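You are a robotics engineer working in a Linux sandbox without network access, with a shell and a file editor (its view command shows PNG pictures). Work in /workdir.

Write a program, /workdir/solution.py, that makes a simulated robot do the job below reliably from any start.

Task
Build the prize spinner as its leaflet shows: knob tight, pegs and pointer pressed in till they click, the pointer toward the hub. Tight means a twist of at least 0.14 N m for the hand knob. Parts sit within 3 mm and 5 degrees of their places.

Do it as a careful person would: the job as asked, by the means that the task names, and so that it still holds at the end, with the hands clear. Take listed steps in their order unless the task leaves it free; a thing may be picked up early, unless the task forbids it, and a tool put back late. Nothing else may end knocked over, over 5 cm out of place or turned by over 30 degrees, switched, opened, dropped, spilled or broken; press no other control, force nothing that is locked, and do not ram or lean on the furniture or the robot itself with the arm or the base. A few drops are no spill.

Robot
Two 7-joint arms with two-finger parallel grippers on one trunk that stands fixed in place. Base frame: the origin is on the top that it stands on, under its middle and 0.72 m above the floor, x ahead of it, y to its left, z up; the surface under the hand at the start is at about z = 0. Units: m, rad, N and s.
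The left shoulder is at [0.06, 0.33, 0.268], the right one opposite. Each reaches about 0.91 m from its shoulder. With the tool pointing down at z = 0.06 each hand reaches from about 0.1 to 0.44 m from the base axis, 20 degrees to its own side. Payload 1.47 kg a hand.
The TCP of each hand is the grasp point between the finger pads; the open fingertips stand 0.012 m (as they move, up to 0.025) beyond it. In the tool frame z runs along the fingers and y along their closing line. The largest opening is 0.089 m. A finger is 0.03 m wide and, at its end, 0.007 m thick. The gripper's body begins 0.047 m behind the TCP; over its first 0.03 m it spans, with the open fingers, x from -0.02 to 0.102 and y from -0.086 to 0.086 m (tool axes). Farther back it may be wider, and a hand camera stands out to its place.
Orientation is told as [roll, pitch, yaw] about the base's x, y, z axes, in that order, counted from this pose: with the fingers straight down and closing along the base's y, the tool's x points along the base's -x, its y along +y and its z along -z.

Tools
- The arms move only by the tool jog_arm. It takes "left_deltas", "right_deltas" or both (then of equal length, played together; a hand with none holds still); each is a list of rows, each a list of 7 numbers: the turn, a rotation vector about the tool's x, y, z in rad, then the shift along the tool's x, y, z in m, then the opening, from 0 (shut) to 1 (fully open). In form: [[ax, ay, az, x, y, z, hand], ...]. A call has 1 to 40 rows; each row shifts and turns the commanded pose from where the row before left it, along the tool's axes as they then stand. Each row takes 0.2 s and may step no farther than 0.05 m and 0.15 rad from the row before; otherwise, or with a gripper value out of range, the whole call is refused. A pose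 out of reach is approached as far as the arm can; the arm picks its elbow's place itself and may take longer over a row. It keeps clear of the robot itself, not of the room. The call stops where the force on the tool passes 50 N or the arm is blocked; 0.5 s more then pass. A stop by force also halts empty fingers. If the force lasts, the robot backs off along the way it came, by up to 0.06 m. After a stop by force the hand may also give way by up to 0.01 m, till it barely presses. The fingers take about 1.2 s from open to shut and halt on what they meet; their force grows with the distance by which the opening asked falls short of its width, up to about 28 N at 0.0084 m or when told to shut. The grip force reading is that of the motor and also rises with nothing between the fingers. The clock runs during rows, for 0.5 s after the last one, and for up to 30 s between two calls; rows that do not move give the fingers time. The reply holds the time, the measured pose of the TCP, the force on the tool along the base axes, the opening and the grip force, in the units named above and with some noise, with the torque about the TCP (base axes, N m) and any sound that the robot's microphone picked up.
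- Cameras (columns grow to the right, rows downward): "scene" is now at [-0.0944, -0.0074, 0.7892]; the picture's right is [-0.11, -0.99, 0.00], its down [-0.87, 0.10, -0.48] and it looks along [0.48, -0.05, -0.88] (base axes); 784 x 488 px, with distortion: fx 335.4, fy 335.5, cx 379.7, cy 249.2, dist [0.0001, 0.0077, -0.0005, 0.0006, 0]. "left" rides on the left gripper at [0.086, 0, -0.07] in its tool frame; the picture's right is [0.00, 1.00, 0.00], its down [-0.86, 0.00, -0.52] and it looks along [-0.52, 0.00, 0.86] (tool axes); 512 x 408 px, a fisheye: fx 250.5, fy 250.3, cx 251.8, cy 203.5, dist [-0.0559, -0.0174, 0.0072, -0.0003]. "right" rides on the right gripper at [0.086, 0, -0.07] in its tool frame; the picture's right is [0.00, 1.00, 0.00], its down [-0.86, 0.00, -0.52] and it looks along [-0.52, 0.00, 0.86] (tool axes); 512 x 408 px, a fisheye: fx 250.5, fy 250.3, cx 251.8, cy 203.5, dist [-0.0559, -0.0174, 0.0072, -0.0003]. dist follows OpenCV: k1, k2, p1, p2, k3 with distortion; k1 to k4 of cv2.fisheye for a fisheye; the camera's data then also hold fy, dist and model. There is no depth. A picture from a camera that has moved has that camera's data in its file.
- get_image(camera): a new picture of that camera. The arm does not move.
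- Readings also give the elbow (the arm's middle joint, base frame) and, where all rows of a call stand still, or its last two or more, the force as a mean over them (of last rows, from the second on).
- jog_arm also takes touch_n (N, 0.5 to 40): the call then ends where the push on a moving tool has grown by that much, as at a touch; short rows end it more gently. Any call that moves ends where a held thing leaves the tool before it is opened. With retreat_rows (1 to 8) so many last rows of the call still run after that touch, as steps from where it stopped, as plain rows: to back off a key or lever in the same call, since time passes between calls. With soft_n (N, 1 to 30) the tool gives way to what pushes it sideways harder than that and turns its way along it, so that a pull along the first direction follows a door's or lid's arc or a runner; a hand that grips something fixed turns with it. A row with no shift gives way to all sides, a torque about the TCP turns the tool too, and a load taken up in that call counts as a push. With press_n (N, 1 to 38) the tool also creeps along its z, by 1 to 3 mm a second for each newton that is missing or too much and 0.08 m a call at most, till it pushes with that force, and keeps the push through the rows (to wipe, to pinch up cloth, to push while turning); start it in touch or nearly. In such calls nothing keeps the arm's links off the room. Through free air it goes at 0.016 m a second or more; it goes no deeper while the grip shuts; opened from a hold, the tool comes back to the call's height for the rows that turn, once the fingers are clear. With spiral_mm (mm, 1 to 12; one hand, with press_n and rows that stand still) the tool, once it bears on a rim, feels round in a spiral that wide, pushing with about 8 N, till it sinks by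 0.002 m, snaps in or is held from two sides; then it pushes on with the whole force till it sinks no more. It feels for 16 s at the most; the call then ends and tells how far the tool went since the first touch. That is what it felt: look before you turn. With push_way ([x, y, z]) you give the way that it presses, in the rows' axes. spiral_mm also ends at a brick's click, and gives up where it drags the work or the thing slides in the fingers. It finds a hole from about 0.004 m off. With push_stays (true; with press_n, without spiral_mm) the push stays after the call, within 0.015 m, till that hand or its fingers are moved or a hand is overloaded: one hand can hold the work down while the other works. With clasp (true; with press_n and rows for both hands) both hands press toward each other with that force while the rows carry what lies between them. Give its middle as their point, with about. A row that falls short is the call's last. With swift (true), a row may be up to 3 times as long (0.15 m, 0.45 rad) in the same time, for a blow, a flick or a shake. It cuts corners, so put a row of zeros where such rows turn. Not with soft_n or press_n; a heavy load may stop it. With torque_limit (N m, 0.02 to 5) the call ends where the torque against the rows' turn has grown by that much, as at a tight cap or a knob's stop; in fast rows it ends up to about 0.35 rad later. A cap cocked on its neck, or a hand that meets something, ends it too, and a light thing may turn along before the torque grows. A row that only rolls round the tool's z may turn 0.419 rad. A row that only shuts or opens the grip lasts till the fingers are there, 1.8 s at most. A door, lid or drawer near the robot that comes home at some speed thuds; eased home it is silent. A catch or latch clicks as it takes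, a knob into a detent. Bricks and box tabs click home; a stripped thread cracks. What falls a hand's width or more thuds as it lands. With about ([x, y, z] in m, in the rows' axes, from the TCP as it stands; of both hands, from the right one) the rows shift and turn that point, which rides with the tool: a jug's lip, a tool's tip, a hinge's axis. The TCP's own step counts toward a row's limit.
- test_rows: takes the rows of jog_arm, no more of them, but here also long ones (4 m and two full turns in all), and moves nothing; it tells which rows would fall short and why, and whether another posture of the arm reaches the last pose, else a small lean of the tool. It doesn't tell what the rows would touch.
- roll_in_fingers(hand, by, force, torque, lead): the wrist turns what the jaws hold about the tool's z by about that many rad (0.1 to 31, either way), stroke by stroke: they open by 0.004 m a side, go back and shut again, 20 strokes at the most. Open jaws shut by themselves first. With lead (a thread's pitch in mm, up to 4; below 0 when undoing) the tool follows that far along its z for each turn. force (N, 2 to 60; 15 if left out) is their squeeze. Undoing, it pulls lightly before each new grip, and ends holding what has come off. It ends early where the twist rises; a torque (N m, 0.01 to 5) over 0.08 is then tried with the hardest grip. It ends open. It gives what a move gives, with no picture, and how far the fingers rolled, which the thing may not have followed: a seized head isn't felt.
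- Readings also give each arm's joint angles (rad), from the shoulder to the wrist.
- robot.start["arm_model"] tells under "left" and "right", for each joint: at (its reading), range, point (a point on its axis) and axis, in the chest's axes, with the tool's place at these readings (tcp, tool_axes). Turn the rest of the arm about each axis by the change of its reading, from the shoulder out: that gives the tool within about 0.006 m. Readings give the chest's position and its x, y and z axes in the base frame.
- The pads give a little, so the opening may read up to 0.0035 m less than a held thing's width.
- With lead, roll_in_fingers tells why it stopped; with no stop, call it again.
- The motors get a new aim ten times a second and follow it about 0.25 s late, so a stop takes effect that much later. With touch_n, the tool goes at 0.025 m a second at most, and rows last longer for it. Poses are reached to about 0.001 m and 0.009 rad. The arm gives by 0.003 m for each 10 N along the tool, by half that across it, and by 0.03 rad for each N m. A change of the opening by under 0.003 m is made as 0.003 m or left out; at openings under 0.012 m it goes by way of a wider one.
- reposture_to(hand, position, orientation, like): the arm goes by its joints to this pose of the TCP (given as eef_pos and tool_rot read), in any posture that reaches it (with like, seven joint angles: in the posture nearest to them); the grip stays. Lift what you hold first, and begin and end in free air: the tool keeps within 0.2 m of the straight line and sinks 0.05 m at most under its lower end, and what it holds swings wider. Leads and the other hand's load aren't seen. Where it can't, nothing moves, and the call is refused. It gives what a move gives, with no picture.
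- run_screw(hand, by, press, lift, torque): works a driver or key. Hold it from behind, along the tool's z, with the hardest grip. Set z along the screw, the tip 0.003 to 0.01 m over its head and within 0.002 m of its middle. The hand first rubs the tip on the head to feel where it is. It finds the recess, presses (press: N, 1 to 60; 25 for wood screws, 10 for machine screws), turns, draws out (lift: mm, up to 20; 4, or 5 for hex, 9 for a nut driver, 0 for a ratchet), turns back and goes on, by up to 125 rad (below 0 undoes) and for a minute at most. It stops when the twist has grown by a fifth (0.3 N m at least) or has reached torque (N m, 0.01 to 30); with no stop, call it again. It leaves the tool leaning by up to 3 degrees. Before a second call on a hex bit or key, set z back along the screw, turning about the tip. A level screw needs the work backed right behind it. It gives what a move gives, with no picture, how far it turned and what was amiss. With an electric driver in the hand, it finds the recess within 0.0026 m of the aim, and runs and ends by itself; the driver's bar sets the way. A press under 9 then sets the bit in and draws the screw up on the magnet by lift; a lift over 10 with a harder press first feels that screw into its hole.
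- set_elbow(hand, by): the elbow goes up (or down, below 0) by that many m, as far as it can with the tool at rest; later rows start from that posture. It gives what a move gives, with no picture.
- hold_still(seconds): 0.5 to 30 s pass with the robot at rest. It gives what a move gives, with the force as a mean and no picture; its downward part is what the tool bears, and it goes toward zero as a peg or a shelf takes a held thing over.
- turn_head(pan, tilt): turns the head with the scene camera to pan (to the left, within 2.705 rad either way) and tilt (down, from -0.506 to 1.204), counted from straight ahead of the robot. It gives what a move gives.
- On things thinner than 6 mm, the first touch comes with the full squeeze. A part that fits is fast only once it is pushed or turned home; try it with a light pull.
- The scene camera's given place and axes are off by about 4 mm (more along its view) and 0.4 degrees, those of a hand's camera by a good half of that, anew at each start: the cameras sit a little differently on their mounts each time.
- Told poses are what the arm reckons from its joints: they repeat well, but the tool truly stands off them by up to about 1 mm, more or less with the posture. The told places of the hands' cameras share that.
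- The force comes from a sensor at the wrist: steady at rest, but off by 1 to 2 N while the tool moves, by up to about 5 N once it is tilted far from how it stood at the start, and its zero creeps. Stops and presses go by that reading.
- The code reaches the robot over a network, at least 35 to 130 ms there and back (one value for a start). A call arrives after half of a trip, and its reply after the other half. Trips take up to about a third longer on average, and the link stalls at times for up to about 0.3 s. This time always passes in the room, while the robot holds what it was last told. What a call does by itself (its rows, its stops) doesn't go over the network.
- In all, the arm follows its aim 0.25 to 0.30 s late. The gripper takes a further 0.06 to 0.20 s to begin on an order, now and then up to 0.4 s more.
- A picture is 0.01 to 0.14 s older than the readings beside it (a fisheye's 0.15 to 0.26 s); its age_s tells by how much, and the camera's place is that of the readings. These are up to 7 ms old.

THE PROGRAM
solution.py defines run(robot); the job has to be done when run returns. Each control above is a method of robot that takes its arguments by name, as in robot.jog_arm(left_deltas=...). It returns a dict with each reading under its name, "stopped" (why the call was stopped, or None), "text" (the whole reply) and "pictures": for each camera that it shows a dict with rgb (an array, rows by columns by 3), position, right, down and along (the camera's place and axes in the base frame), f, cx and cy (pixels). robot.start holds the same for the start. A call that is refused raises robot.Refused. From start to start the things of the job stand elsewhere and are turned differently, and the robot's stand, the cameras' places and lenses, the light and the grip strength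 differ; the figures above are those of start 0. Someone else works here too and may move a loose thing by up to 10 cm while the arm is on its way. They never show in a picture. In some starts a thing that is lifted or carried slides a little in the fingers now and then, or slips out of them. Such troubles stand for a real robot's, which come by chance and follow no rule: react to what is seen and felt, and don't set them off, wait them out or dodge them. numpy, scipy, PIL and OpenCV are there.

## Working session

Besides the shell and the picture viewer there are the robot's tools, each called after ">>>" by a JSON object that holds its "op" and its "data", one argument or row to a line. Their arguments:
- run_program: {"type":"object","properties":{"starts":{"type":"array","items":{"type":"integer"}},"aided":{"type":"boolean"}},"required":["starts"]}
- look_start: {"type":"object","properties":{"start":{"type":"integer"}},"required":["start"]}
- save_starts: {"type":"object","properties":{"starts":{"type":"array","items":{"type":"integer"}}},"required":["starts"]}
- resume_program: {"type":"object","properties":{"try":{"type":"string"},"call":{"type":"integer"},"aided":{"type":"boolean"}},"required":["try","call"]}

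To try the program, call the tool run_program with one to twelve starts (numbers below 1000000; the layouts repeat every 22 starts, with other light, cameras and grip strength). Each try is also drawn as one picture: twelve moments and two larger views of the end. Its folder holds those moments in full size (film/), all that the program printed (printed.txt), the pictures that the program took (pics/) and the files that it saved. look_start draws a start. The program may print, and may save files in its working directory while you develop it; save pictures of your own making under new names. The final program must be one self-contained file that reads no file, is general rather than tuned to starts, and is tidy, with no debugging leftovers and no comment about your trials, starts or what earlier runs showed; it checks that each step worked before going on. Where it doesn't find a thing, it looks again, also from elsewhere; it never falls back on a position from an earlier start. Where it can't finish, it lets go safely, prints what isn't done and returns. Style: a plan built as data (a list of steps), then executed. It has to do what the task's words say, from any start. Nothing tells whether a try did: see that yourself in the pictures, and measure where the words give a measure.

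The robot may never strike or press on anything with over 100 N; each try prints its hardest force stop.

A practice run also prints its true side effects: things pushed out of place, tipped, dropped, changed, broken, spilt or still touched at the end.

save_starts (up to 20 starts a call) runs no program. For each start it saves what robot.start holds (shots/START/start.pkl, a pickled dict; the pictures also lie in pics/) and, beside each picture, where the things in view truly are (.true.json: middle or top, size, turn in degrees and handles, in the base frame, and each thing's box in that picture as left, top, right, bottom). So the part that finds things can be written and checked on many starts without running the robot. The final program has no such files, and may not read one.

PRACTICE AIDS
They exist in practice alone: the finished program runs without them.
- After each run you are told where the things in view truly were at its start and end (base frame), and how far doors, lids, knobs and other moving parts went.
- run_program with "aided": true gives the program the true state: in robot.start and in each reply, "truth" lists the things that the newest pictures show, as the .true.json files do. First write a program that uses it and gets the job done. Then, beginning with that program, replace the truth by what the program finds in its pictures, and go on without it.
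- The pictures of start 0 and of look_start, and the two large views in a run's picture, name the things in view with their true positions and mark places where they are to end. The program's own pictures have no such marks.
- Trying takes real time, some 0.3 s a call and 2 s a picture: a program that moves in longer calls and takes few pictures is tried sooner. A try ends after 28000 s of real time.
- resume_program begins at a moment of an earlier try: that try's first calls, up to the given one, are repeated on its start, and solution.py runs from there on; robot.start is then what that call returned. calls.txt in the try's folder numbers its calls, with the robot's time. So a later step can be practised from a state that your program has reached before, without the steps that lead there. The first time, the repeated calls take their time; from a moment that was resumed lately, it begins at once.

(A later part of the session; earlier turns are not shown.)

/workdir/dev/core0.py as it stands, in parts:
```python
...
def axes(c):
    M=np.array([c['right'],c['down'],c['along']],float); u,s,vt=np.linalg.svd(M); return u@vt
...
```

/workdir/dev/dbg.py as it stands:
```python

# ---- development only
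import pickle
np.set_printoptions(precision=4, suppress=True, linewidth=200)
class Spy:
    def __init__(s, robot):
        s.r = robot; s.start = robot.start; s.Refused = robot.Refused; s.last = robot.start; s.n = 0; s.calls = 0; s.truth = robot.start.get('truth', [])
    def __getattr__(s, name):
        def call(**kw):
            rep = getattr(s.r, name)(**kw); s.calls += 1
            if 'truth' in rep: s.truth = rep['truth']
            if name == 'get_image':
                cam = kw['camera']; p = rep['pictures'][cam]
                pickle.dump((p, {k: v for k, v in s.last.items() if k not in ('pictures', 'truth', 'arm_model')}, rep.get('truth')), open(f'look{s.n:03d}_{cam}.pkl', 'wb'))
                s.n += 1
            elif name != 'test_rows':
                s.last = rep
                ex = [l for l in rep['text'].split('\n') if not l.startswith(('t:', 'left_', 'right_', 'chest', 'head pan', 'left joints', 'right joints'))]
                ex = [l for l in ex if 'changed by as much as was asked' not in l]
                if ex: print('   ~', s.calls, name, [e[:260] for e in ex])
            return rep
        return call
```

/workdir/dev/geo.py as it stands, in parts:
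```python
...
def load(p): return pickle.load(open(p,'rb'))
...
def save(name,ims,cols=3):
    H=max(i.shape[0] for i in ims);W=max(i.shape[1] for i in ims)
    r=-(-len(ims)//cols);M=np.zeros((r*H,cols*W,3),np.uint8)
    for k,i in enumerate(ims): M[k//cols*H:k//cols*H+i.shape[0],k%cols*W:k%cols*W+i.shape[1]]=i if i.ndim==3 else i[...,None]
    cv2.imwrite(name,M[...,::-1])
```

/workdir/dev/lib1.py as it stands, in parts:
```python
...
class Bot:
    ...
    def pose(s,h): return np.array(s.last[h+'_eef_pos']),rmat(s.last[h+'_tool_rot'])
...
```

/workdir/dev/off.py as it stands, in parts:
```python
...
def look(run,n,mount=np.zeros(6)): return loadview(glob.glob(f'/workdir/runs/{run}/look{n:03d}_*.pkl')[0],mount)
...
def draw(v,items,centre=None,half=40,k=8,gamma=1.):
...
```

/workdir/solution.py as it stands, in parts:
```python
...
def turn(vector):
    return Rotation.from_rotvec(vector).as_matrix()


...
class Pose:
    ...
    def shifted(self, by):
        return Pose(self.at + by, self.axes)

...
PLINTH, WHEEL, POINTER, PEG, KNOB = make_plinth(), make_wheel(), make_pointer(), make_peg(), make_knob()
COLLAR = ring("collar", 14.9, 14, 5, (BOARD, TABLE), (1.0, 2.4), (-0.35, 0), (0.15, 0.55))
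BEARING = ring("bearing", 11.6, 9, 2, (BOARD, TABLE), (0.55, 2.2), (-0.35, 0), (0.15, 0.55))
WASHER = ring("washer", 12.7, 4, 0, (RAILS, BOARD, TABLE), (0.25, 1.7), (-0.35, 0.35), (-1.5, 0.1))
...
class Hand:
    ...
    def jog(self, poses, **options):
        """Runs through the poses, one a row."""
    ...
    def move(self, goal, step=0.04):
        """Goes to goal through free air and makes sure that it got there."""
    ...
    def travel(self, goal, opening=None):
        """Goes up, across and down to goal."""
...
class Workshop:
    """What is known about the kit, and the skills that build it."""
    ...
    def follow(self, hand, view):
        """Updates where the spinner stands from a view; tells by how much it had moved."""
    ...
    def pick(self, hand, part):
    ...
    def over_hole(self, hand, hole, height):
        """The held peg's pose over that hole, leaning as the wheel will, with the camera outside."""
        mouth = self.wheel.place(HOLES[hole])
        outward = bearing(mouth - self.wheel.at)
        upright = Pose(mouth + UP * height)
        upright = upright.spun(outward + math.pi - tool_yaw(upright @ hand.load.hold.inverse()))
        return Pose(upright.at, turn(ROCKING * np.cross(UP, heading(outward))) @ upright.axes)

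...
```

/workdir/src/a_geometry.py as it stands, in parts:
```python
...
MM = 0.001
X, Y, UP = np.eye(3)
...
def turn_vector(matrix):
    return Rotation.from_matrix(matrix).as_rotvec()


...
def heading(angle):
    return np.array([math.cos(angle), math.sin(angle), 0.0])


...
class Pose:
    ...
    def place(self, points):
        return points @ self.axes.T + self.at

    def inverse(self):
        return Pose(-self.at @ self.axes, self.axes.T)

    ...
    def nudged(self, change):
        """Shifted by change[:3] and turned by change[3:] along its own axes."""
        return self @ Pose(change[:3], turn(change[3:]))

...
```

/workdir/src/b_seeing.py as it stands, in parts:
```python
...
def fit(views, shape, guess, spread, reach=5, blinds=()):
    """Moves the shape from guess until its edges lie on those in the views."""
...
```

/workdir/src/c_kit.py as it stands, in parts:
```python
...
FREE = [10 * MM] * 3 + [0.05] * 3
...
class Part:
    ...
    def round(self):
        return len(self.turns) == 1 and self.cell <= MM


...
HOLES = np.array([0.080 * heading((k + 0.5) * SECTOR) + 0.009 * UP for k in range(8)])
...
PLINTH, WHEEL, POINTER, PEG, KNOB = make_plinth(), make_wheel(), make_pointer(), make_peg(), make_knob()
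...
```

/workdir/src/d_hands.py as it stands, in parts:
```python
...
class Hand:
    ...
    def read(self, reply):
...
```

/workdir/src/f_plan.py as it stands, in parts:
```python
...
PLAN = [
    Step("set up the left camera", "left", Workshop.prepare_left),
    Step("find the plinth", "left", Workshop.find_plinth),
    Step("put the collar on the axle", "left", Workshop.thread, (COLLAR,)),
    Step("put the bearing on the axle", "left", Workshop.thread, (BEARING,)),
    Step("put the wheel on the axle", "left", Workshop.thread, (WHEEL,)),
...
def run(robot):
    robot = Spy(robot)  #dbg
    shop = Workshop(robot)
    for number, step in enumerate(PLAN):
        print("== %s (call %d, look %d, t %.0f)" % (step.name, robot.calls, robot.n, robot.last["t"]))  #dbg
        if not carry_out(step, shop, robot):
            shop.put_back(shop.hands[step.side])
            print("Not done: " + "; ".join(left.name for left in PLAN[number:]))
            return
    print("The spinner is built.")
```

```bash
cd /workdir; grep -v "settle" runs/020_start0/printed.txt | cut -c1-200 | sed 's/  */ /g' | head -150
```

```text
== set up the left camera (call 0, look 0, t 0)
 search wheel [(array([405.2, 266. , 12.4]), 1.0)]
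 calibrate left [1.9784 0.1147 1.7897] [-0.085 0.1256 -0.3162] [405.77 268.3356 11.5897] 0.17353595509646366 0.1411630113149159
== find the plinth (call 10, look 5, t 11)
 search plinth [(array([279.7, -83.9, 35.1]), 0.99)]
== put the collar on the axle (call 12, look 6, t 15)
 search collar [(array([233.1, 320.8, 12. ]), 0.91)]
 near collar [(array([232.7, 321.9, 12. ]), 0.88)]
 gripped 0.0293 [ 0.4545 -0.2062 0.1927]
 hold collar [ 0.5176 -0.3981 -0.0134] [ 0.5443 -0.5712 0. ] sup 0.76 54
 hold collar [-0.7014 -0.2069 -0.0441] [ 0.1284 -0.0828 0. ] sup 0.73 50
 follow [279.4753 -83.0955 34.8721] yaw -0.18 tilt 0.12 sup 0.97 axle [279.4659 -83.0532 34.8721]
 lowered to [279. -83.4374 79.2017] [ 0.1 0.3 -1.4]
 follow [279.3307 -83.291 34.6204] yaw -0.20 tilt 0.04 sup 0.93 axle [279.5646 -83.281 34.6204]
 seated collar [-0.198 -0.0046 -0.2538] 1.0
== put the bearing on the axle (call 35, look 11, t 42)
 search bearing [(array([233., 246., 12.]), 1.0)]
 near bearing [(array([231.9, 247. , 12. ]), 0.96)]
 gripped 0.0236 [ 0.7809 0.4524 -0.4874]
 hold bearing [ 0.2034 -0.1514 -0.0327] [-0.277 0.3304 -0. ] sup 0.90 49
 hold bearing [ 0.2508 0.7857 -0.0218] [-0.1156 -0.0687 0. ] sup 0.88 49
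 follow [279.6887 -83.1633 35.256 ] yaw -0.10 tilt 0.05 sup 0.93 axle [279.9201 -83.1591 35.256 ]
 lowered to [280.6475 -83.7267 90.5255] [ 0. 0.5 -0.2]
put the bearing on the axle: the bearing did not slide onto the axle
 hold bearing [-0.6413 -0.7717 -0.0056] [-0.0072 0.9871 0. ] sup 0.75 44
 follow [279.2819 -83.3081 34.6223] yaw -0.22 tilt 0.08 sup 0.92 axle [279.5616 -83.3201 34.6223]
 lowered to [278.6335 -81.6999 77.8353] [-0.9 2.7 -3.5]
 resync left [ 0.7 -0.9 2.2] [0. 0. 0.]
 follow [278.6238 -82.2429 34.8579] yaw -0.83 tilt 0.09 sup 0.93 axle [278.5553 -82.1575 34.8579]
 seated bearing [-0.029 0.0067 0.5357] 0.7894737124443054
== put the wheel on the axle (call 66, look 17, t 75)
 near wheel [(array([405.9, 268.5, 12. ]), 0.97)]
 gripped 0.0331 [-0.109 -0.2687 -0.1473]
 hold wheel [-0.2979 -0.6636 -0.0797] [-0.083 0.0194 2.2567] sup 0.94 181
 follow [280.9208 -82.7494 34.1848] yaw -0.79 tilt 0.03 sup 1.00 axle [280.9208 -82.7494 34.1848]
 hold wheel [ 0.4642 0.2914 -0.0309] [-0.0699 0.0441 0.0218] sup 0.94 181
 lowered to [278.8518 -81.9834 60.6359] [ 0. 0.6 -1.9]
 follow [278.7531 -82.1422 58.468 ] yaw -0.69 tilt 0.12 sup 0.94 axle [278.7531 -82.1422 36. ]
 seated wheel [ 0. 0. -0.532] 1.0
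== set up the right camera (call 84, look 21, t 98)
 calibrate right [ 1.7878 0.5258 -0.236 ] [0.0226 0.1367 0.1013] [278.2102 -82.4998 59.7181] 0.1553439166009815 0.13914194892736761
== put the washer on the axle (call 93, look 25, t 112)
 search washer [(array([ 366.6, -402.9, 20. ]), 0.86)]
 near washer [(array([ 365.3, -402.5, 20. ]), 0.78)]
 gripped 0.026 [0.3067 0.0877 0. ]
 hold washer [ 0.4684 -0.7233 -0.0212] [-0.2617 -0.3359 0. ] sup 0.85 46
 hold washer [-0.1796 0.6215 -0.024 ] [ 0.2882 -0.2891 -0. ] sup 0.89 49
 follow [278.1854 -82.5715 60.074 ] yaw -1.14 tilt 0.10 sup 0.93 axle [278.1854 -82.5715 36. ]
 lowered to [278.8818 -82.0406 91.8708] [ 0.2 -0.3 0.2]
put the washer on the axle: the washer did not slide onto the axle
 hold washer [ 0.2122 -0.4392 -0.0149] [0.0183 0.3773 0. ] sup 0.88 46
 follow [277.8945 -82.7178 59.6645] yaw -1.13 tilt 0.15 sup 0.93 axle [277.8945 -82.7178 36. ]
 lowered to [278.3176 -82.3443 91.6562] [-0.7 -0.6 0.8]
put the washer on the axle: the washer did not slide onto the axle
 hold washer [-0.2203 0.6007 -0.0172] [-0.0709 0.2812 0. ] sup 0.87 50
 follow [278.1115 -82.44 59.887 ] yaw -1.13 tilt 0.11 sup 0.92 axle [278.1115 -82.44 36. ]
 lowered to [278.1227 -82.4519 87.4386] [-0.5 0.3 0.3]
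 follow [277.9787 -82.4719 59.6651] yaw -1.12 tilt 0.03 sup 0.96 axle [277.9787 -82.4719 36. ]
 seated washer [-0.0529 -0.2146 -0.566 ] 0.8781949877738953
== screw the knob tight (call 135, look 32, t 157)
 search knob [(array([ 367.1, -324.7, 12. ]), 0.8)]
 near knob [(array([ 367.4, -323.7, 12. ]), 0.8)]
 gripped 0.0319 [0.2275 0.019 0.3 ]
 hold knob [-0.9103 -0.6722 0.0176] [-0.4902 0.3145 0. ] sup 0.69 41
 hold knob [-0.7134 -0.2191 -0.0015] [ 0.0066 0.2324 -0. ] sup 0.89 41
 follow [278.2075 -82.6348 59.6971] yaw -1.13 tilt 0.01 sup 0.94 axle [278.2075 -82.6348 36. ]
 knob touch [278.0858 -82.7438 97.6145] [ 0.6 1.2 -0.6]
 knob start [277.6944 -82.4784 97.4114] [ 1.6 -1.5 4.5] [0.07 0.08 0.02]
 ~ 152 roll_in_fingers ['fingers rolled: 16.755', 'strokes: 6']
 rolled [276.528 -82.46 93.2298] None [ 0.3 -0.3 0. ]
 ~ 153 roll_in_fingers ['fingers rolled: 15.708', 'strokes: 6']
 rolled [275.6382 -82.6863 90.0263] None [ 0.3 -0.1 0.2]
 ~ 154 roll_in_fingers ['fingers rolled: 4.084', 'strokes: 4', 'stopped: the twist at the wrist rose to the torque asked for']
 rolled [280.7893 -82.2603 89.3426] the twist at the wrist rose to the torque asked for [0.1 0.1 0.1]
 twist 0.18 -175.38157893526255
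 twist 0.22 -176.01183250990647
 follow [278.3747 -82.8769 59.7793] yaw -1.03 tilt 0.14 sup 0.92 axle [278.3747 -82.8769 36. ]
 seated knob [-0.0864 0.118 0.43 ] 0.8292232751846313
== press in peg 1 (call 161, look 37, t 349)
 search peg [(array([ 281.6, -345. , 14. ]), 1.0), (array([ 282.2, -286.5, 14. ]), 1.0), (array([ 221.8, -286. , 14. ]), 1.0), (array([ 221.2, -344.2, 14. ]), 1.0), (array([ 222.3, -227.9, 
 near peg [(array([ 282.4, -344.2, 14. ]), 1.0)]
 gripped 0.012 [-0.1552 -0.4146 -1.1073]
 hold peg [ 0.2853 -0.3204 -0.0237] [ 0.6624 -0.2009 -0. ] sup 0.84 49
 hold peg [-1.6488 0.2582 0.0128] [-0.2934 0.5494 -0. ] sup 0.84 40
 follow [277.7838 -82.3993 60.433 ] yaw -1.06 tilt 0.52 sup 0.98 axle [277.7838 -82.3993 36. ]
 hole 6 [ 307.0306 -156.9399 68.76 ]
 plunged [ 0.2835 0.2928 -1.9341] [0.7 0.4 0.6]
 push z 66.33 F 1.4 side [0.38 0.29] f [0.5 0.2]
 push z 66.32 F 2.3 side [0.26 0.06] f [0. 1.9]
 push z 66.22 F 4.2 side [ 0.42 -0.02] f [0.8 0.8]
 push z 66.12 F 6.2 side [ 0.24 -0.08] f [0.7 0.5]
 slope 0.049930766313819396 depth 2.635238513466101
press in peg 1: the peg missed its hole
 hold peg [ 0.5179 -0.2151 0.0098] [-0.2849 0.5482 -0. ] sup 0.81 43
 follow [277.9728 -81.8446 60.357 ] yaw 0.63 tilt 0.32 sup 0.98 axle [277.9728 -81.8446 36. ]
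 hole 6 [ 309.407 -155.4604 68.9366]
 plunged [ 0.1404 -0.5494 -2.3126] [0.7 0.4 0.4]
 push z 66.23 F 1.7 side [0.27 0.18] f [ 0.7 -0.7]
 push z 66.12 F 2.7 side [-0.59 -0.02] f [0.5 0.6]
 push z 65.83 F 4.7 side [0.23 0.41] f [ 0.8 -0.5]
 push z 65.83 F 4.6 side [-0.1 0.24] f [0.8 0.2]
 push z 65.72 F 6.5 side [0.47 0.61] f [0.1 1. ]
 slope 0.10524064779955582 depth 3.212531685350864
press in peg 1: the peg missed its hole
 hold peg [ 0.3628 -0.0915 -0.0075] [-0.251 -0.7447 0. ] sup 0.67 43
 follow [278.4182 -81.4788 58.8717] yaw 4.88 tilt 2.25 sup 0.69 axle [278.4182 -81.4788 36. ]
 hole 6 [ 315.0264 -152.1445 71.0043]
 plunged [-0.0274 0.2145 -2.3447] [0.6 0. 0.5]
 push z 67.86 F 0.0 side [0.47 0.01] f [0.8 0.3]
 push z 67.06 F 0.3 side [0.27 0.31] f [0.1 0. ]
 push z 66.46 F 1.3 side [ 0.12 -0.52] f [0. 0.6]
 push z 66.26 F 2.6 side [ 0.24 -0.45] f [ 0.2 -0.1]
 push z 66.06 F 4.8 side [-0.07 -0.48] f [ 1.4 -1.3]
 push z 65.97 F 7.1 side [0.38 0.12] f [ 1.7 -3.2]
 slope 0.06364396718223457 depth 5.031811334372915
press in peg 1: the peg missed its hole
 hold peg [-0.7947 0.0215 0.016 ] [ 0.0253 0.6732 -0. ] sup 0.88 42
 follow [277.8578 -82.1977 60.0576] yaw 2.33 tilt 0.15 sup 0.96 axle [277.8578 -82.1977 36. ]
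 hole 6 [ 311.4524 -154.8266 68.8577]
 plunged [ 0.247 -0.2048 -1.7489] [0.6 0.2 0.5]
 push z 66.21 F 0.5 side [ 0.25 -0. ] f [0.1 0.6]
 push z 65.91 F 2.1 side [ 0.48 -0.07] f [0.6 0.1]
 push z 65.81 F 4.6 side [ 0.21 -0.03] f [ 1.3 -0.8]
 push z 65.81 F 4.6 side [ 0.24 -0.07] f [ 1. -1.5]
 push z 65.91 F 6.5 side [0.31 0.22] f [ 0.8 -1.8]
 slope -0.05220115699919898 depth 2.951818934511102
press in peg 1: the peg missed its hole
 hold peg [-0.0353 -0.2548 0.0078] [-0.5043 0.2246 -0. ] sup 0.79 42
 follow [277.9468 -82.0634 60.4478] yaw 4.06 tilt 0.44 sup 0.96 axle [277.9468 -82.0634 36. ]
 hole 6 [ 313.7071 -153.6879 68.9412]
 plunged [ 0.0797 -0.1664 -2.1521] [ 1. -1. 1.]
 push z 66.79 F -0.3 side [ 0.18 -0.07] f [ 0.9 -1.2]
 push z 66.19 F 1.5 side [-0.09 -0.35] f [ 1.6 -1.8]
 push z 65.20 F 3.2 side [0.38 0.05] f [ 2. -2.8]
 push z 64.69 F 3.3 side [ 0.34 -0.01] f [ 2. -2.3]
 push z 64.59 F 4.4 side [0.51 0.22] f [ 2. -2.4]
 push z 64.19 F 5.4 side [0.81 0.32] f [ 1.7 -2.6]
 slope 0.45509654649143366 depth 4.7470851985720595
 push z 63.79 F 6.9 side [0.57 0.15] f [ 1.8 -2.2]
 push z 63.59 F 7.6 side [0.5 0.16] f [ 1.8 -2.2]
 push z 62.50 F 8.1 side [-0.37 -0.3 ] f [ 2.6 -3.2]
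 push z 61.90 F 8.9 side [-0.7 0.38] f [ 1.7 -3.7]
 push z 61.69 F 9.7 side [0.17 0.85] f [ 0.6 -1.7]
 push z 61.39 F 11.5 side [0.37 0.9 ] f [ 0.7 -1.3]
 push z 61.28 F 11.5 side [0.41 1.03] f [0.1 0.2]
 ~ 264 jog_arm ['heard: snap']
 push z 58.18 F 6.5 side [-1.21 -0.04] f [0.3 1.9]
 push z 57.48 F 7.2 side [-1.37 0.23] f [-0.8 2.1]
 push z 57.27 F 9.5 side [-0.1 0.89] f [-1.5 2.1]
 push z 56.97 F 11.0 side [0.47 0.93] f [-1.4 2. ]
```

```bash
cd /workdir; cat > dev/t5.py <<'EOF'
exec(open('/workdir/dev/off.py').read())
for n in list(range(5,14))+list(range(26,60)):
    v=look('020_start0',n); r=v.tool.inverse()@v.told
    if n in(5,26): r0=r
    print(n,v.side[0],r.at*1e3,np.degrees(turn_vector(r.axes@r0.axes.T)))
p=pickle.load(open(glob.glob('runs/020_start0/look040*')[0],'rb')); print({k:v for k,v in p[0].items() if k!='rgb'}); print(p[1]['right_tool_rot'])
EOF
python3 dev/t5.py
```

```text
5 l [ 85.88   0.22 -70.33] [0. 0. 0.]
6 l [ 85.77  -0.25 -70.44] [-0.14  0.05  0.16]
7 l [ 85.93   0.03 -70.04] [-0.05  0.04  0.13]
8 l [ 85.65   0.05 -70.65] [-0.05  0.15  0.17]
9 l [ 86.13   0.21 -69.83] [-0.05  0.06  0.15]
10 l [ 85.47   0.26 -69.98] [-0.03  0.07  0.06]
11 l [ 85.17   0.09 -70.33] [-0.08  0.1   0.08]
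12 l [ 86.13   0.6  -69.85] [ 0.01 -0.02  0.1 ]
13 l [ 85.85  -0.07 -70.38] [-0.    0.03  0.08]
26 r [ 85.36  -0.45 -71.17] [0. 0. 0.]
27 r [ 85.91   0.15 -71.3 ] [ 0.03 -0.06 -0.05]
28 r [ 85.85  -0.18 -71.53] [ 0.18 -0.08 -0.05]
29 r [ 85.43   0.08 -70.84] [ 0.12 -0.03 -0.07]
30 r [ 85.63  -0.45 -71.23] [ 0.08 -0.05 -0.09]
31 r [ 85.65  -0.09 -70.93] [ 0.09 -0.1  -0.03]
32 r [ 85.77   0.06 -71.13] [ 0.3  -0.16 -0.14]
33 r [ 85.5    0.04 -71.57] [ 0.4  -0.29 -0.05]
34 r [ 85.57   0.13 -70.8 ] [ 0.26 -0.26  0.05]
35 r [ 85.84   0.16 -71.  ] [ 0.14 -0.11  0.01]
36 r [ 86.     0.23 -70.67] [-0.02 -0.19 -0.05]
37 r [ 86.06  -0.22 -70.73] [ 0.25 -0.18 -0.08]
38 r [ 86.06  -0.18 -70.99] [ 0.35 -0.35 -0.  ]
39 r [ 86.05  -0.22 -71.39] [ 0.24 -0.22  0.02]
40 r [ 86.05   0.36 -70.88] [ 0.13 -0.1   0.05]
41 r [ 85.64  -0.19 -70.74] [ 0.24 -0.09 -0.04]
42 r [ 85.52   0.   -70.96] [ 0.21 -0.12  0.03]
43 r [ 85.83  -0.32 -71.18] [ 0.22 -0.06 -0.09]
44 r [ 85.76  -0.14 -71.29] [ 0.15 -0.04 -0.08]
45 r [ 85.79   0.21 -70.93] [ 0.19 -0.1  -0.  ]
46 r [ 85.71   0.08 -70.8 ] [ 0.24 -0.06 -0.07]
47 r [ 85.76   0.15 -71.09] [ 0.24 -0.07  0.02]
48 r [ 86.02   0.17 -70.97] [ 0.25 -0.11 -0.03]
49 r [ 85.88   0.29 -71.24] [ 0.2  -0.04 -0.04]
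50 r [ 85.82  -0.11 -70.93] [ 0.14 -0.1  -0.04]
51 r [ 86.07   0.18 -70.83] [ 0.26 -0.32  0.01]
52 r [ 85.67  -0.25 -71.09] [ 0.24 -0.26  0.02]
53 r [ 85.95   0.35 -71.05] [ 0.27 -0.07  0.01]
54 r [ 85.76  -0.14 -71.1 ] [ 0.22 -0.06 -0.04]
55 r [ 85.8    0.34 -71.39] [ 0.28 -0.06 -0.  ]
56 r [ 85.76   0.12 -71.14] [ 0.25 -0.03 -0.01]
57 r [ 85.82  -0.07 -71.28] [ 0.2  -0.1  -0.08]
58 r [ 85.91  -0.14 -71.23] [ 0.16 -0.05  0.03]
59 r [ 85.69   0.2  -71.26] [ 0.21 -0.01  0.03]
{'position': array([ 0.33, -0.22,  0.19]), 'right': array([-0.93, -0.37, -0.02]), 'down': array([-0.35,  0.86,  0.36]), 'along': array([-0.12,  0.34, -0.93]), 'f': 250.5, 'cx': 251.8, 'cy': 203.5, 'fy': 250.3, 'dist': array([-0.06, -0.02,  0.01, -0.  ]), 'model': 'fisheye', 'age_s': 0.238}
[-0.016, 0.17, 1.946]
```

```bash
cd /workdir; cat > dev/t5.py <<'EOF'
exec(open('/workdir/dev/off.py').read())
MR=np.r_[np.array([1.7878,0.5258,-0.236])/1e3,np.radians([0.0226,0.1367,0.1013])]
crops=[]
v=look('020_start0',39,MR); pose=Pose(np.array([.2824,-.3442,.0147]))
f=fit([v],PEG.shape,pose,[2*MM,2*MM,.1*MM,.01,.01,0],3); hold=v.tool.inverse()@f.pose
for n in [39,40,41,42,43,48,49,50]:
    v=look('020_start0',n,MR)
    f=fit([v],PEG.shape,v.tool@hold,[2*MM,2*MM,.1*MM,.01,.01,0],5)
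    h=v.tool.inverse()@f.pose; print(n,h.at*1e3,np.degrees(turn_vector(hold.axes.T@h.axes)),f.support)
    crops.append(draw(v,[(PEG.shape,f.pose)],f.pose.at+UP*.01,32,5,.7))
save('v/a.png',crops,4)
EOF
python3 dev/t5.py
```

```text
39 [-3.9   0.09 35.49] [ 0.38 -0.18 -0.  ] 0.8437892198562622
40 [-2.45  1.05 35.74] [-0.29  0.54  0.  ] 0.84149169921875
41 [-3.21  0.78 35.62] [ 0.95  0.06 -0.  ] 0.8804892897605896
42 [-3.27  0.53 35.58] [-0.11  0.05 -0.  ] 0.8609410524368286
43 [-2.78  0.43 35.68] [-0.28  0.84  0.  ] 0.7747328281402588
48 [-2.48  0.69 35.73] [-0.65  0.71 -0.  ] 0.7441919445991516
49 [-2.74  0.9  35.68] [-0.58  0.66  0.  ] 0.7728994488716125
50 [-4.48  0.1  35.3 ] [-0.79 -0.14  0.  ] 0.7615307569503784
```

View /workdir/v/a.png

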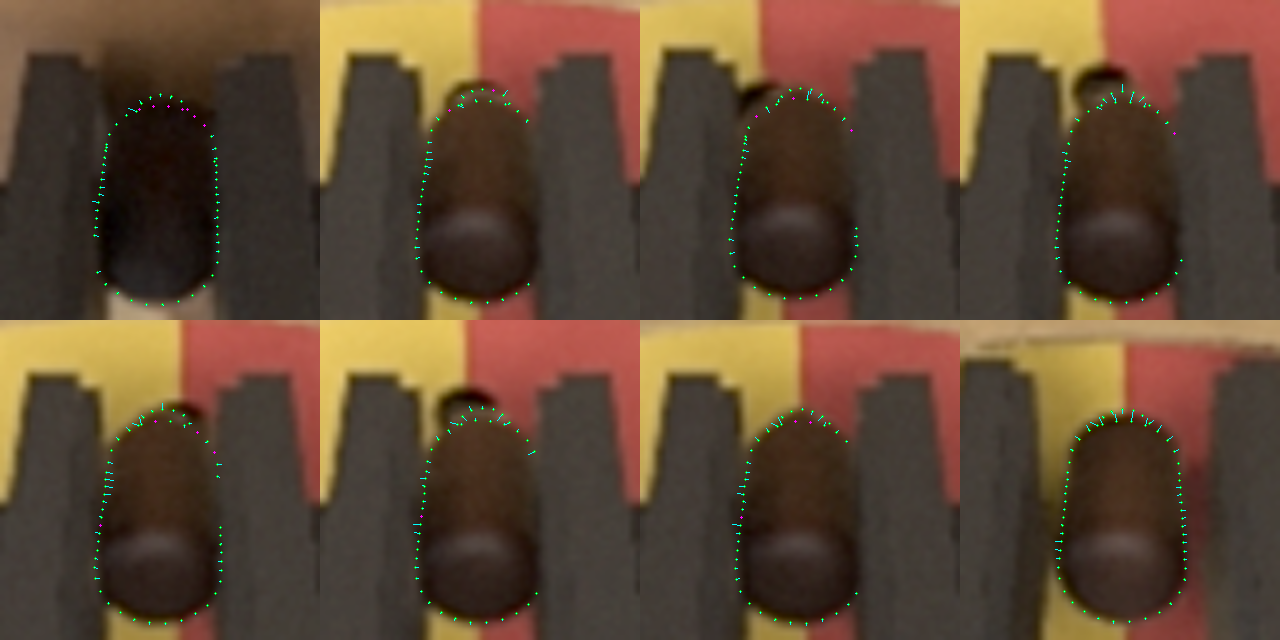

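```bash
cd /workdir; cat >> dev/dbg.py <<'EOF'
def dump_state(shop, number, robot):
    P = lambda p: None if p is None else (p.at.tolist(), p.axes.tolist())
    st = dict(number=number, call=robot.calls + BASE_CALL, plinth=P(shop.plinth), wheel=P(shop.wheel), stack=[p.name for p in shop.stack], pegged=list(shop.pegged),
              sighted={k: [P(p) for p in v] for k, v in shop.sighted.items()},
              other={k: (v.tolist() if isinstance(v, np.ndarray) else v) for k, v in shop.__dict__.items() if isinstance(v, (float, int, np.ndarray))},
              hands={s: dict(mount=P(h.mount) if isinstance(h.mount, Pose) else h.mount.tolist(), aim=P(h.aim), opening=float(h.opening)) for s, h in shop.hands.items()})
    st['other'] = {k: float(v) if isinstance(v, np.floating) else v for k, v in st['other'].items()}
    open(f'state{number:02d}.txt', 'w').write(repr(st))
def load_state(shop):
    global BASE_CALL
    st = RESUME
    if not st: return 0
    BASE_CALL = st['call']
    P = lambda p: None if p is None else Pose(np.array(p[0]), np.array(p[1]))
    parts = {p.name: p for p in (COLLAR, BEARING, WHEEL, WASHER, KNOB)}
    shop.plinth, shop.wheel, shop.stack, shop.pegged = P(st['plinth']), P(st['wheel']), [parts[n] for n in st['stack']], st['pegged']
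    shop.sighted = {k: [P(p) for p in v] for k, v in st['sighted'].items()}
    for k, v in st['other'].items(): setattr(shop, k, np.array(v) if isinstance(v, list) else v)
    for s, h in st['hands'].items():
        hand = shop.hands[s]; hand.mount = P(h['mount']) if len(h['mount']) == 2 else np.array(h['mount']); hand.opening = h['opening']
        if h['aim']: hand.aim = P(h['aim'])
    return st['number']
BASE_CALL = 0
RESUME = None
STOP = 99
EOF
cat > dev/build.sh <<'EOF'
# build.sh [final | - | statefile] [stop step] [extra file]
cd /workdir
if [ "$1" = final ]; then cat src/[a-f]*.py | grep -v '#dbg$' > solution.py; else cat src/[a-f]*.py dev/dbg.py > solution.py
if [ -f "$1" ]; then echo "RESUME = $(cat $1)" >> solution.py; python3 -c "print('call',eval(open('$1').read())['call'])"; fi
if [ -n "$2" ]; then echo "STOP = $2" >> solution.py; fi
if [ -n "$3" ]; then cat $3 >> solution.py; fi
fi
python3 -c "import solution"; wc -l solution.py
EOF
python3 - <<'EOF'
p='/workdir/src/f_plan.py'; s=open(p).read()
s=s.replace('''    for number, step in enumerate(PLAN):
''','''    first = load_state(shop)  #dbg
    for number, step in enumerate(PLAN):
        if number < first: continue  #dbg
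        dump_state(shop, number, robot)  #dbg
        if number >= STOP: return  #dbg
''')
open(p,'w').write(s)
EOF
cat > dev/x1.py <<'EOF'
def run(robot):
    robot=Spy(robot); shop=Workshop(robot); h=shop.hands['right']
    h.mount=np.r_[np.array([1.7878,0.5258,-0.236])/1e3,np.radians([0.0226,0.1367,0.1013])]
    shop.plinth=Pose(np.array([.2784,-.0829,.036]),turn(UP*-.014)); shop.wheel=Pose(np.array([.2784,-.0829,.0597]),turn(UP*-.018)); shop.stack=[COLLAR,BEARING,WHEEL,WASHER,KNOB]; shop.height_error=.0007
    shop.sighted['peg']=[Pose(np.array([.2824,-.3442,.014]))]
    shop.pick(h,PEG); hold=h.load.hold
    hole=6
    h.travel(shop.over_hole(h,hole,.014)@hold.inverse())
    for i in range(4):
        print('tool',h.tool.at/MM,turn_vector(h.tool.axes)); v=h.look(); print('   cam',v.told.at/MM,turn_vector(v.told.axes))
        shop.follow(h,v)
        h.jog([h.aim])
    for d in ([.004,.010,0],[-.004,-.010,0],[0,0,.01]):
        h.move((shop.over_hole(h,hole,.014)@hold.inverse()).shifted(np.array(d))); v=h.look(); shop.follow(h,v)
EOF
sh dev/build.sh - 99 dev/x1.py; sed -n 158,164p runs/020_start0/calls.txt | cut -c1-150
```

```text
1179 solution.py
158 346.8 s jog_arm
159 347.9 s jog_arm
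160 348.9 s jog_arm
161 349.2 s get_image
162 353.4 s jog_arm
163 353.8 s get_image
164 356.1 s jog_arm
```

>>> {"op": "resume_program", "data": {
  "try": "020_start0",
  "call": 160
}}

```text
start 0: the program ran to its end; ended at 374 s after 24 calls; force stops 0; side effects: spinner peg6 is still touched; picture: runs/021_start0/film.png
truly, at the start (base frame, m): spinner plinth middle [0.304, -0.084, 0.055], turned -91.0 degrees; axle collar middle [0.233, 0.322, 0.019], turned -91.0 degrees; thrust bearing middle [0.232, 0.247, 0.017], turned -91.0 degrees; thick washer middle [0.366, -0.402, 0.022], turned -91.0 degrees; painted wheel middle [0.405, 0.268, 0.026], turned -91.0 degrees; wheel peg middle [0.222, -0.228, 0.029], turned -1.0 degrees; wheel peg middle [0.222, -0.286, 0.029], turned -1.0 degrees; wheel peg middle [0.221, -0.344, 0.029], turned -1.0 degrees; wheel peg middle [0.221, -0.402, 0.029], turned -1.0 degrees; wheel peg middle [0.282, -0.228, 0.029], turned -1.0 degrees; wheel peg middle [0.282, -0.286, 0.029], turned -1.0 degrees; wheel peg middle [0.281, -0.344, 0.029], turned -1.0 degrees; wheel peg middle [0.281, -0.402, 0.029], turned -1.0 degrees; hand knob middle [0.367, -0.324, 0.023], turned -1.0 degrees; wheel pointer middle [0.366, -0.244, 0.046], turned -91.0 degrees; spinner board middle [0.344, -0.034, 0.013], turned -91.0 degrees
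truly, at the end (base frame, m): spinner plinth middle [0.303, -0.083, 0.055], turned -91.0 degrees; axle collar middle [0.278, -0.082, 0.043], turned -95.0 degrees; thrust bearing middle [0.278, -0.082, 0.054], turned -95.0 degrees; thick washer middle [0.278, -0.082, 0.088], turned -143.0 degrees; painted wheel middle [0.278, -0.082, 0.072], turned -91.0 degrees; wheel peg middle [0.222, -0.228, 0.029], turned -1.0 degrees; wheel peg middle [0.222, -0.286, 0.029], turned -1.0 degrees; wheel peg middle [0.221, -0.344, 0.029], turned -1.0 degrees; wheel peg middle [0.221, -0.402, 0.029], turned -1.0 degrees; wheel peg middle [0.282, -0.228, 0.029], turned -1.0 degrees; wheel peg middle [0.282, -0.286, 0.029], turned -1.0 degrees; wheel peg middle [0.309, -0.158, 0.107], turned 80.0 degrees; wheel peg middle [0.281, -0.402, 0.029], turned -1.0 degrees; hand knob middle [0.278, -0.082, 0.102], turned 98.0 degrees; wheel pointer middle [0.366, -0.244, 0.046], turned -91.0 degrees; spinner board middle [0.344, -0.034, 0.013], turned -91.0 degrees
  near peg [(array([ 282. , -344.1,   14. ]), 1.0)]
  gripped 0.012 [ 0.0914  0.3513 -0.4073]
   hold peg [-0.1971  0.6005 -0.0121] [ 0.331  -0.1652  0.    ] sup 0.79 45
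tool [ 307.2 -155.1  119.3] [ 2.518  -1.7105  0.2086]
   cam [ 333.9 -223.2  203. ] [ 0.5673 -2.967  -0.5672]
   follow [278.2068 -82.2377  60.0417] yaw -0.90 tilt 0.25 sup 0.90 axle [278.2068 -82.2377  36.    ]
tool [ 307.2 -155.1  119.3] [ 2.518  -1.7105  0.2086]
   cam [ 334.  -223.1  203.1] [ 0.5675 -2.9668 -0.5673]
   follow [278.2002 -82.3701  60.0201] yaw -1.07 tilt 0.32 sup 0.89 axle [278.2002 -82.3701  36.    ]
tool [ 307.2 -155.1  119.3] [ 2.518  -1.7105  0.2086]
   cam [ 334.  -223.1  203.1] [ 0.5675 -2.9668 -0.5671]
   follow [278.2543 -82.396   60.0143] yaw -1.10 tilt 0.34 sup 0.86 axle [278.2543 -82.396   36.    ]
tool [ 307.2 -155.1  119.3] [ 2.518  -1.7105  0.2086]
   cam [ 334.  -223.1  203.1] [ 0.5675 -2.9668 -0.5671]
   follow [278.2474 -82.4103  59.99  ] yaw -1.11 tilt 0.36 sup 0.86 axle [278.2474 -82.4103  36.    ]
   follow [278.2603 -82.1082  60.5616] yaw -1.06 tilt 0.46 sup 0.97 axle [278.2603 -82.1082  36.    ]
   follow [278.1117 -81.9126  60.2826] yaw -1.04 tilt 0.43 sup 0.91 axle [278.1117 -81.9126  36.    ]
   follow [277.9216 -82.1815  59.8824] yaw -1.00 tilt 0.25 sup 0.87 axle [277.9216 -82.1815  36.    ]
```

```bash
cd /workdir; cat > dev/t5.py <<'EOF'
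exec(open('/workdir/dev/off.py').read())
MR=np.r_[np.array([1.7878,0.5258,-0.236])/1e3,np.radians([0.0226,0.1367,0.1013])]
V=[look('021_start0',n,MR) for n in range(2,9)]
rel=[v.tool.inverse()@v.told for v in V]
nom=Pose(np.mean([r.at for r in rel],0),Rotation.from_matrix([r.axes for r in rel]).mean().as_matrix())
W=Pose(np.array([.2782,-.0823,.060]),turn(UP*-.018))
hold=None
crops=[]
for v in V:
    pg=Pose(np.array([0,0,0.]))
    a=fit([v],WHEEL.shape,W,FREE,5,[(KNOB.shape,W.shifted(UP*.032))]).pose
    v2=v; cam=v.camera; v.camera=(v.tool@nom).nudged(MR)
    b=fit([v],WHEEL.shape,W,FREE,5,[(KNOB.shape,W.shifted(UP*.032))]).pose
    print(a.place(HOLES[6])*1e3,np.degrees(a.yaw).round(2),'|',b.place(HOLES[6])*1e3,np.degrees(b.yaw).round(2),'|',(v.camera.at-cam.at)*1e3, v.reply['right_joint angles'])
    if hold is None:
        hold=Pose(np.array([-.0035,0.0005,.0355]),v.tool.axes.T@turn(np.cross(UP,heading(-1.19))*.04))
    f=fit([v],PEG.shape,v.tool@hold,[2*MM,2*MM,.1*MM,.01,.01,0],5); h=v.tool.inverse()@f.pose; print('     hold',h.at*1e3,np.degrees(turn_vector(hold.axes.T@h.axes)),f.support)
    crops.append(draw(v,[(PEG.shape,f.pose)],f.pose.at+UP*.008,36,7,.7))
save('v/a.png',[crops[0],crops[4],crops[5]],3)
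EOF
python3 dev/t5.py
```

```text
[ 307.65 -156.64   68.7 ] -0.9 | [ 307.84 -156.46   68.91] -0.88 | [0.15 0.17 0.21] [-0.031, -0.492, 0.771, 2.733, 0.241, 0.836, 1.696]
     hold [-1.73  0.36 35.87] [-0.39 -0.22 -0.  ] 0.8092355728149414
[ 307.37 -156.89   68.77] -1.1 | [ 307.49 -156.81   68.88] -1.08 | [0.05 0.07 0.11] [-0.031, -0.49, 0.77, 2.733, 0.241, 0.836, 1.696]
     hold [-1.84  0.27 35.84] [-0.09 -0.32 -0.  ] 0.7967022657394409
[ 307.35 -156.93   68.84] -1.14 | [ 307.48 -156.84   68.95] -1.12 | [0.05 0.07 0.11] [-0.031, -0.49, 0.77, 2.733, 0.241, 0.836, 1.696]
     hold [-1.97  0.46 35.82] [-0.01  0.11  0.  ] 0.8409090638160706
[ 307.35 -156.94   68.85] -1.13 | [ 307.47 -156.84   68.96] -1.13 | [0.05 0.07 0.11] [-0.031, -0.49, 0.77, 2.733, 0.241, 0.836, 1.696]
     hold [-1.89  0.36 35.83] [-0.07 -0.1   0.  ] 0.7727272510528564
[ 307.48 -156.63   69.13] -1.06 | [ 306.81 -156.89   68.83] -0.96 | [-0.52 -0.18 -0.28] [-0.049, -0.454, 0.803, 2.702, 0.222, 0.831, 1.73]
     hold [-2.    0.25 35.82] [ 0.13 -0.18 -0.  ] 0.7836096882820129
[ 309.31 -156.16   69.5 ] 0.94 | [ 309.39 -156.23   69.48] 0.95 | [ 0.04 -0.17 -0.09] [-0.014, -0.525, 0.747, 2.761, 0.255, 0.845, 1.679]
     hold [-2.1   0.61 35.8 ] [0.01 0.55 0.  ] 0.8319852948188782
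[ 307.22 -156.64   68.73] -1.0 | [ 307.21 -156.76   68.52] -1.02 | [ 0.17 -0.02 -0.18] [-0.024, -0.513, 0.757, 2.714, 0.243, 0.878, 1.698]
     hold [-1.95  0.38 35.82] [-0.02 -0.09  0.  ] 0.8863636255264282
```

View /workdir/v/a.png

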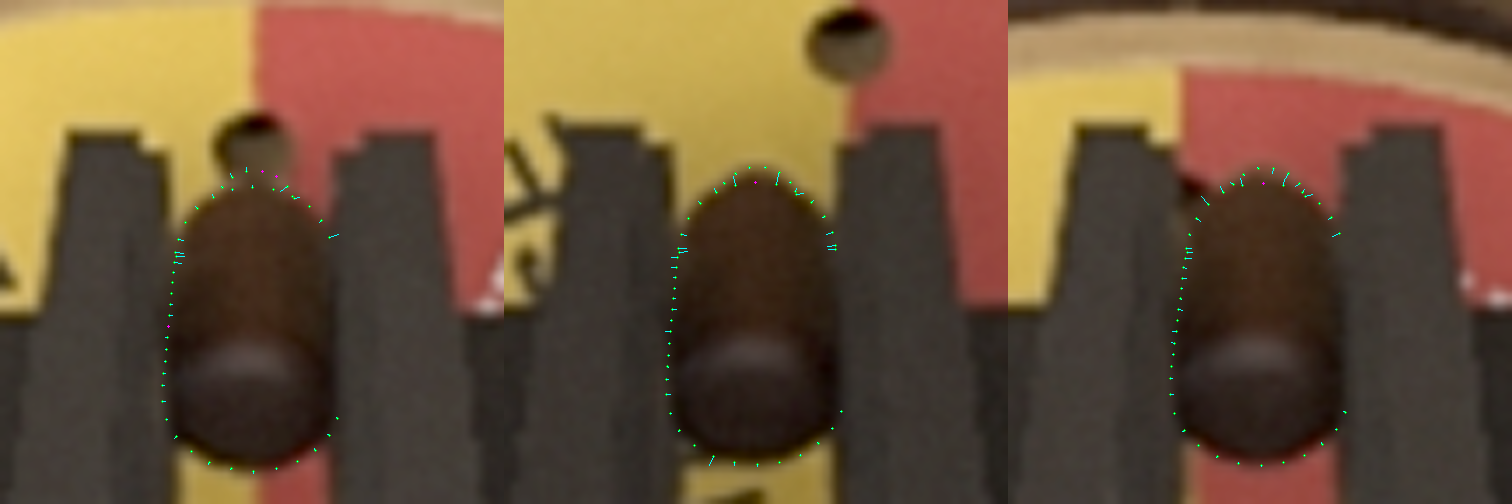

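```bash
cd /workdir; cat > dev/t5.py <<'EOF'
exec(open('/workdir/dev/off.py').read())
MR=np.r_[np.array([1.7878,0.5258,-0.236])/1e3,np.radians([0.0226,0.1367,0.1013])]
v=look('021_start0',7,MR)
W=Pose(np.array([.2782,-.0823,.060]),turn(UP*-.018))
hold=Pose(np.array([-.0019,0.0005,.0358]),v.tool.axes.T@turn(np.cross(UP,heading(-1.19))*.04))
bl=[(KNOB.shape,W.shifted(UP*.032)),(PEG.shape,v.tool@hold)]
f=fit([v],WHEEL.shape,W,FREE,3,bl); print(f.support,f.count,np.degrees(f.pose.yaw))
save('v/a.png',[draw(v,[(WHEEL.shape,f.pose,bl)],k=2)[:700]],1)
EOF
python3 dev/t5.py
```

```text
0.9144892692565918 55 -1.0308018897281463
```

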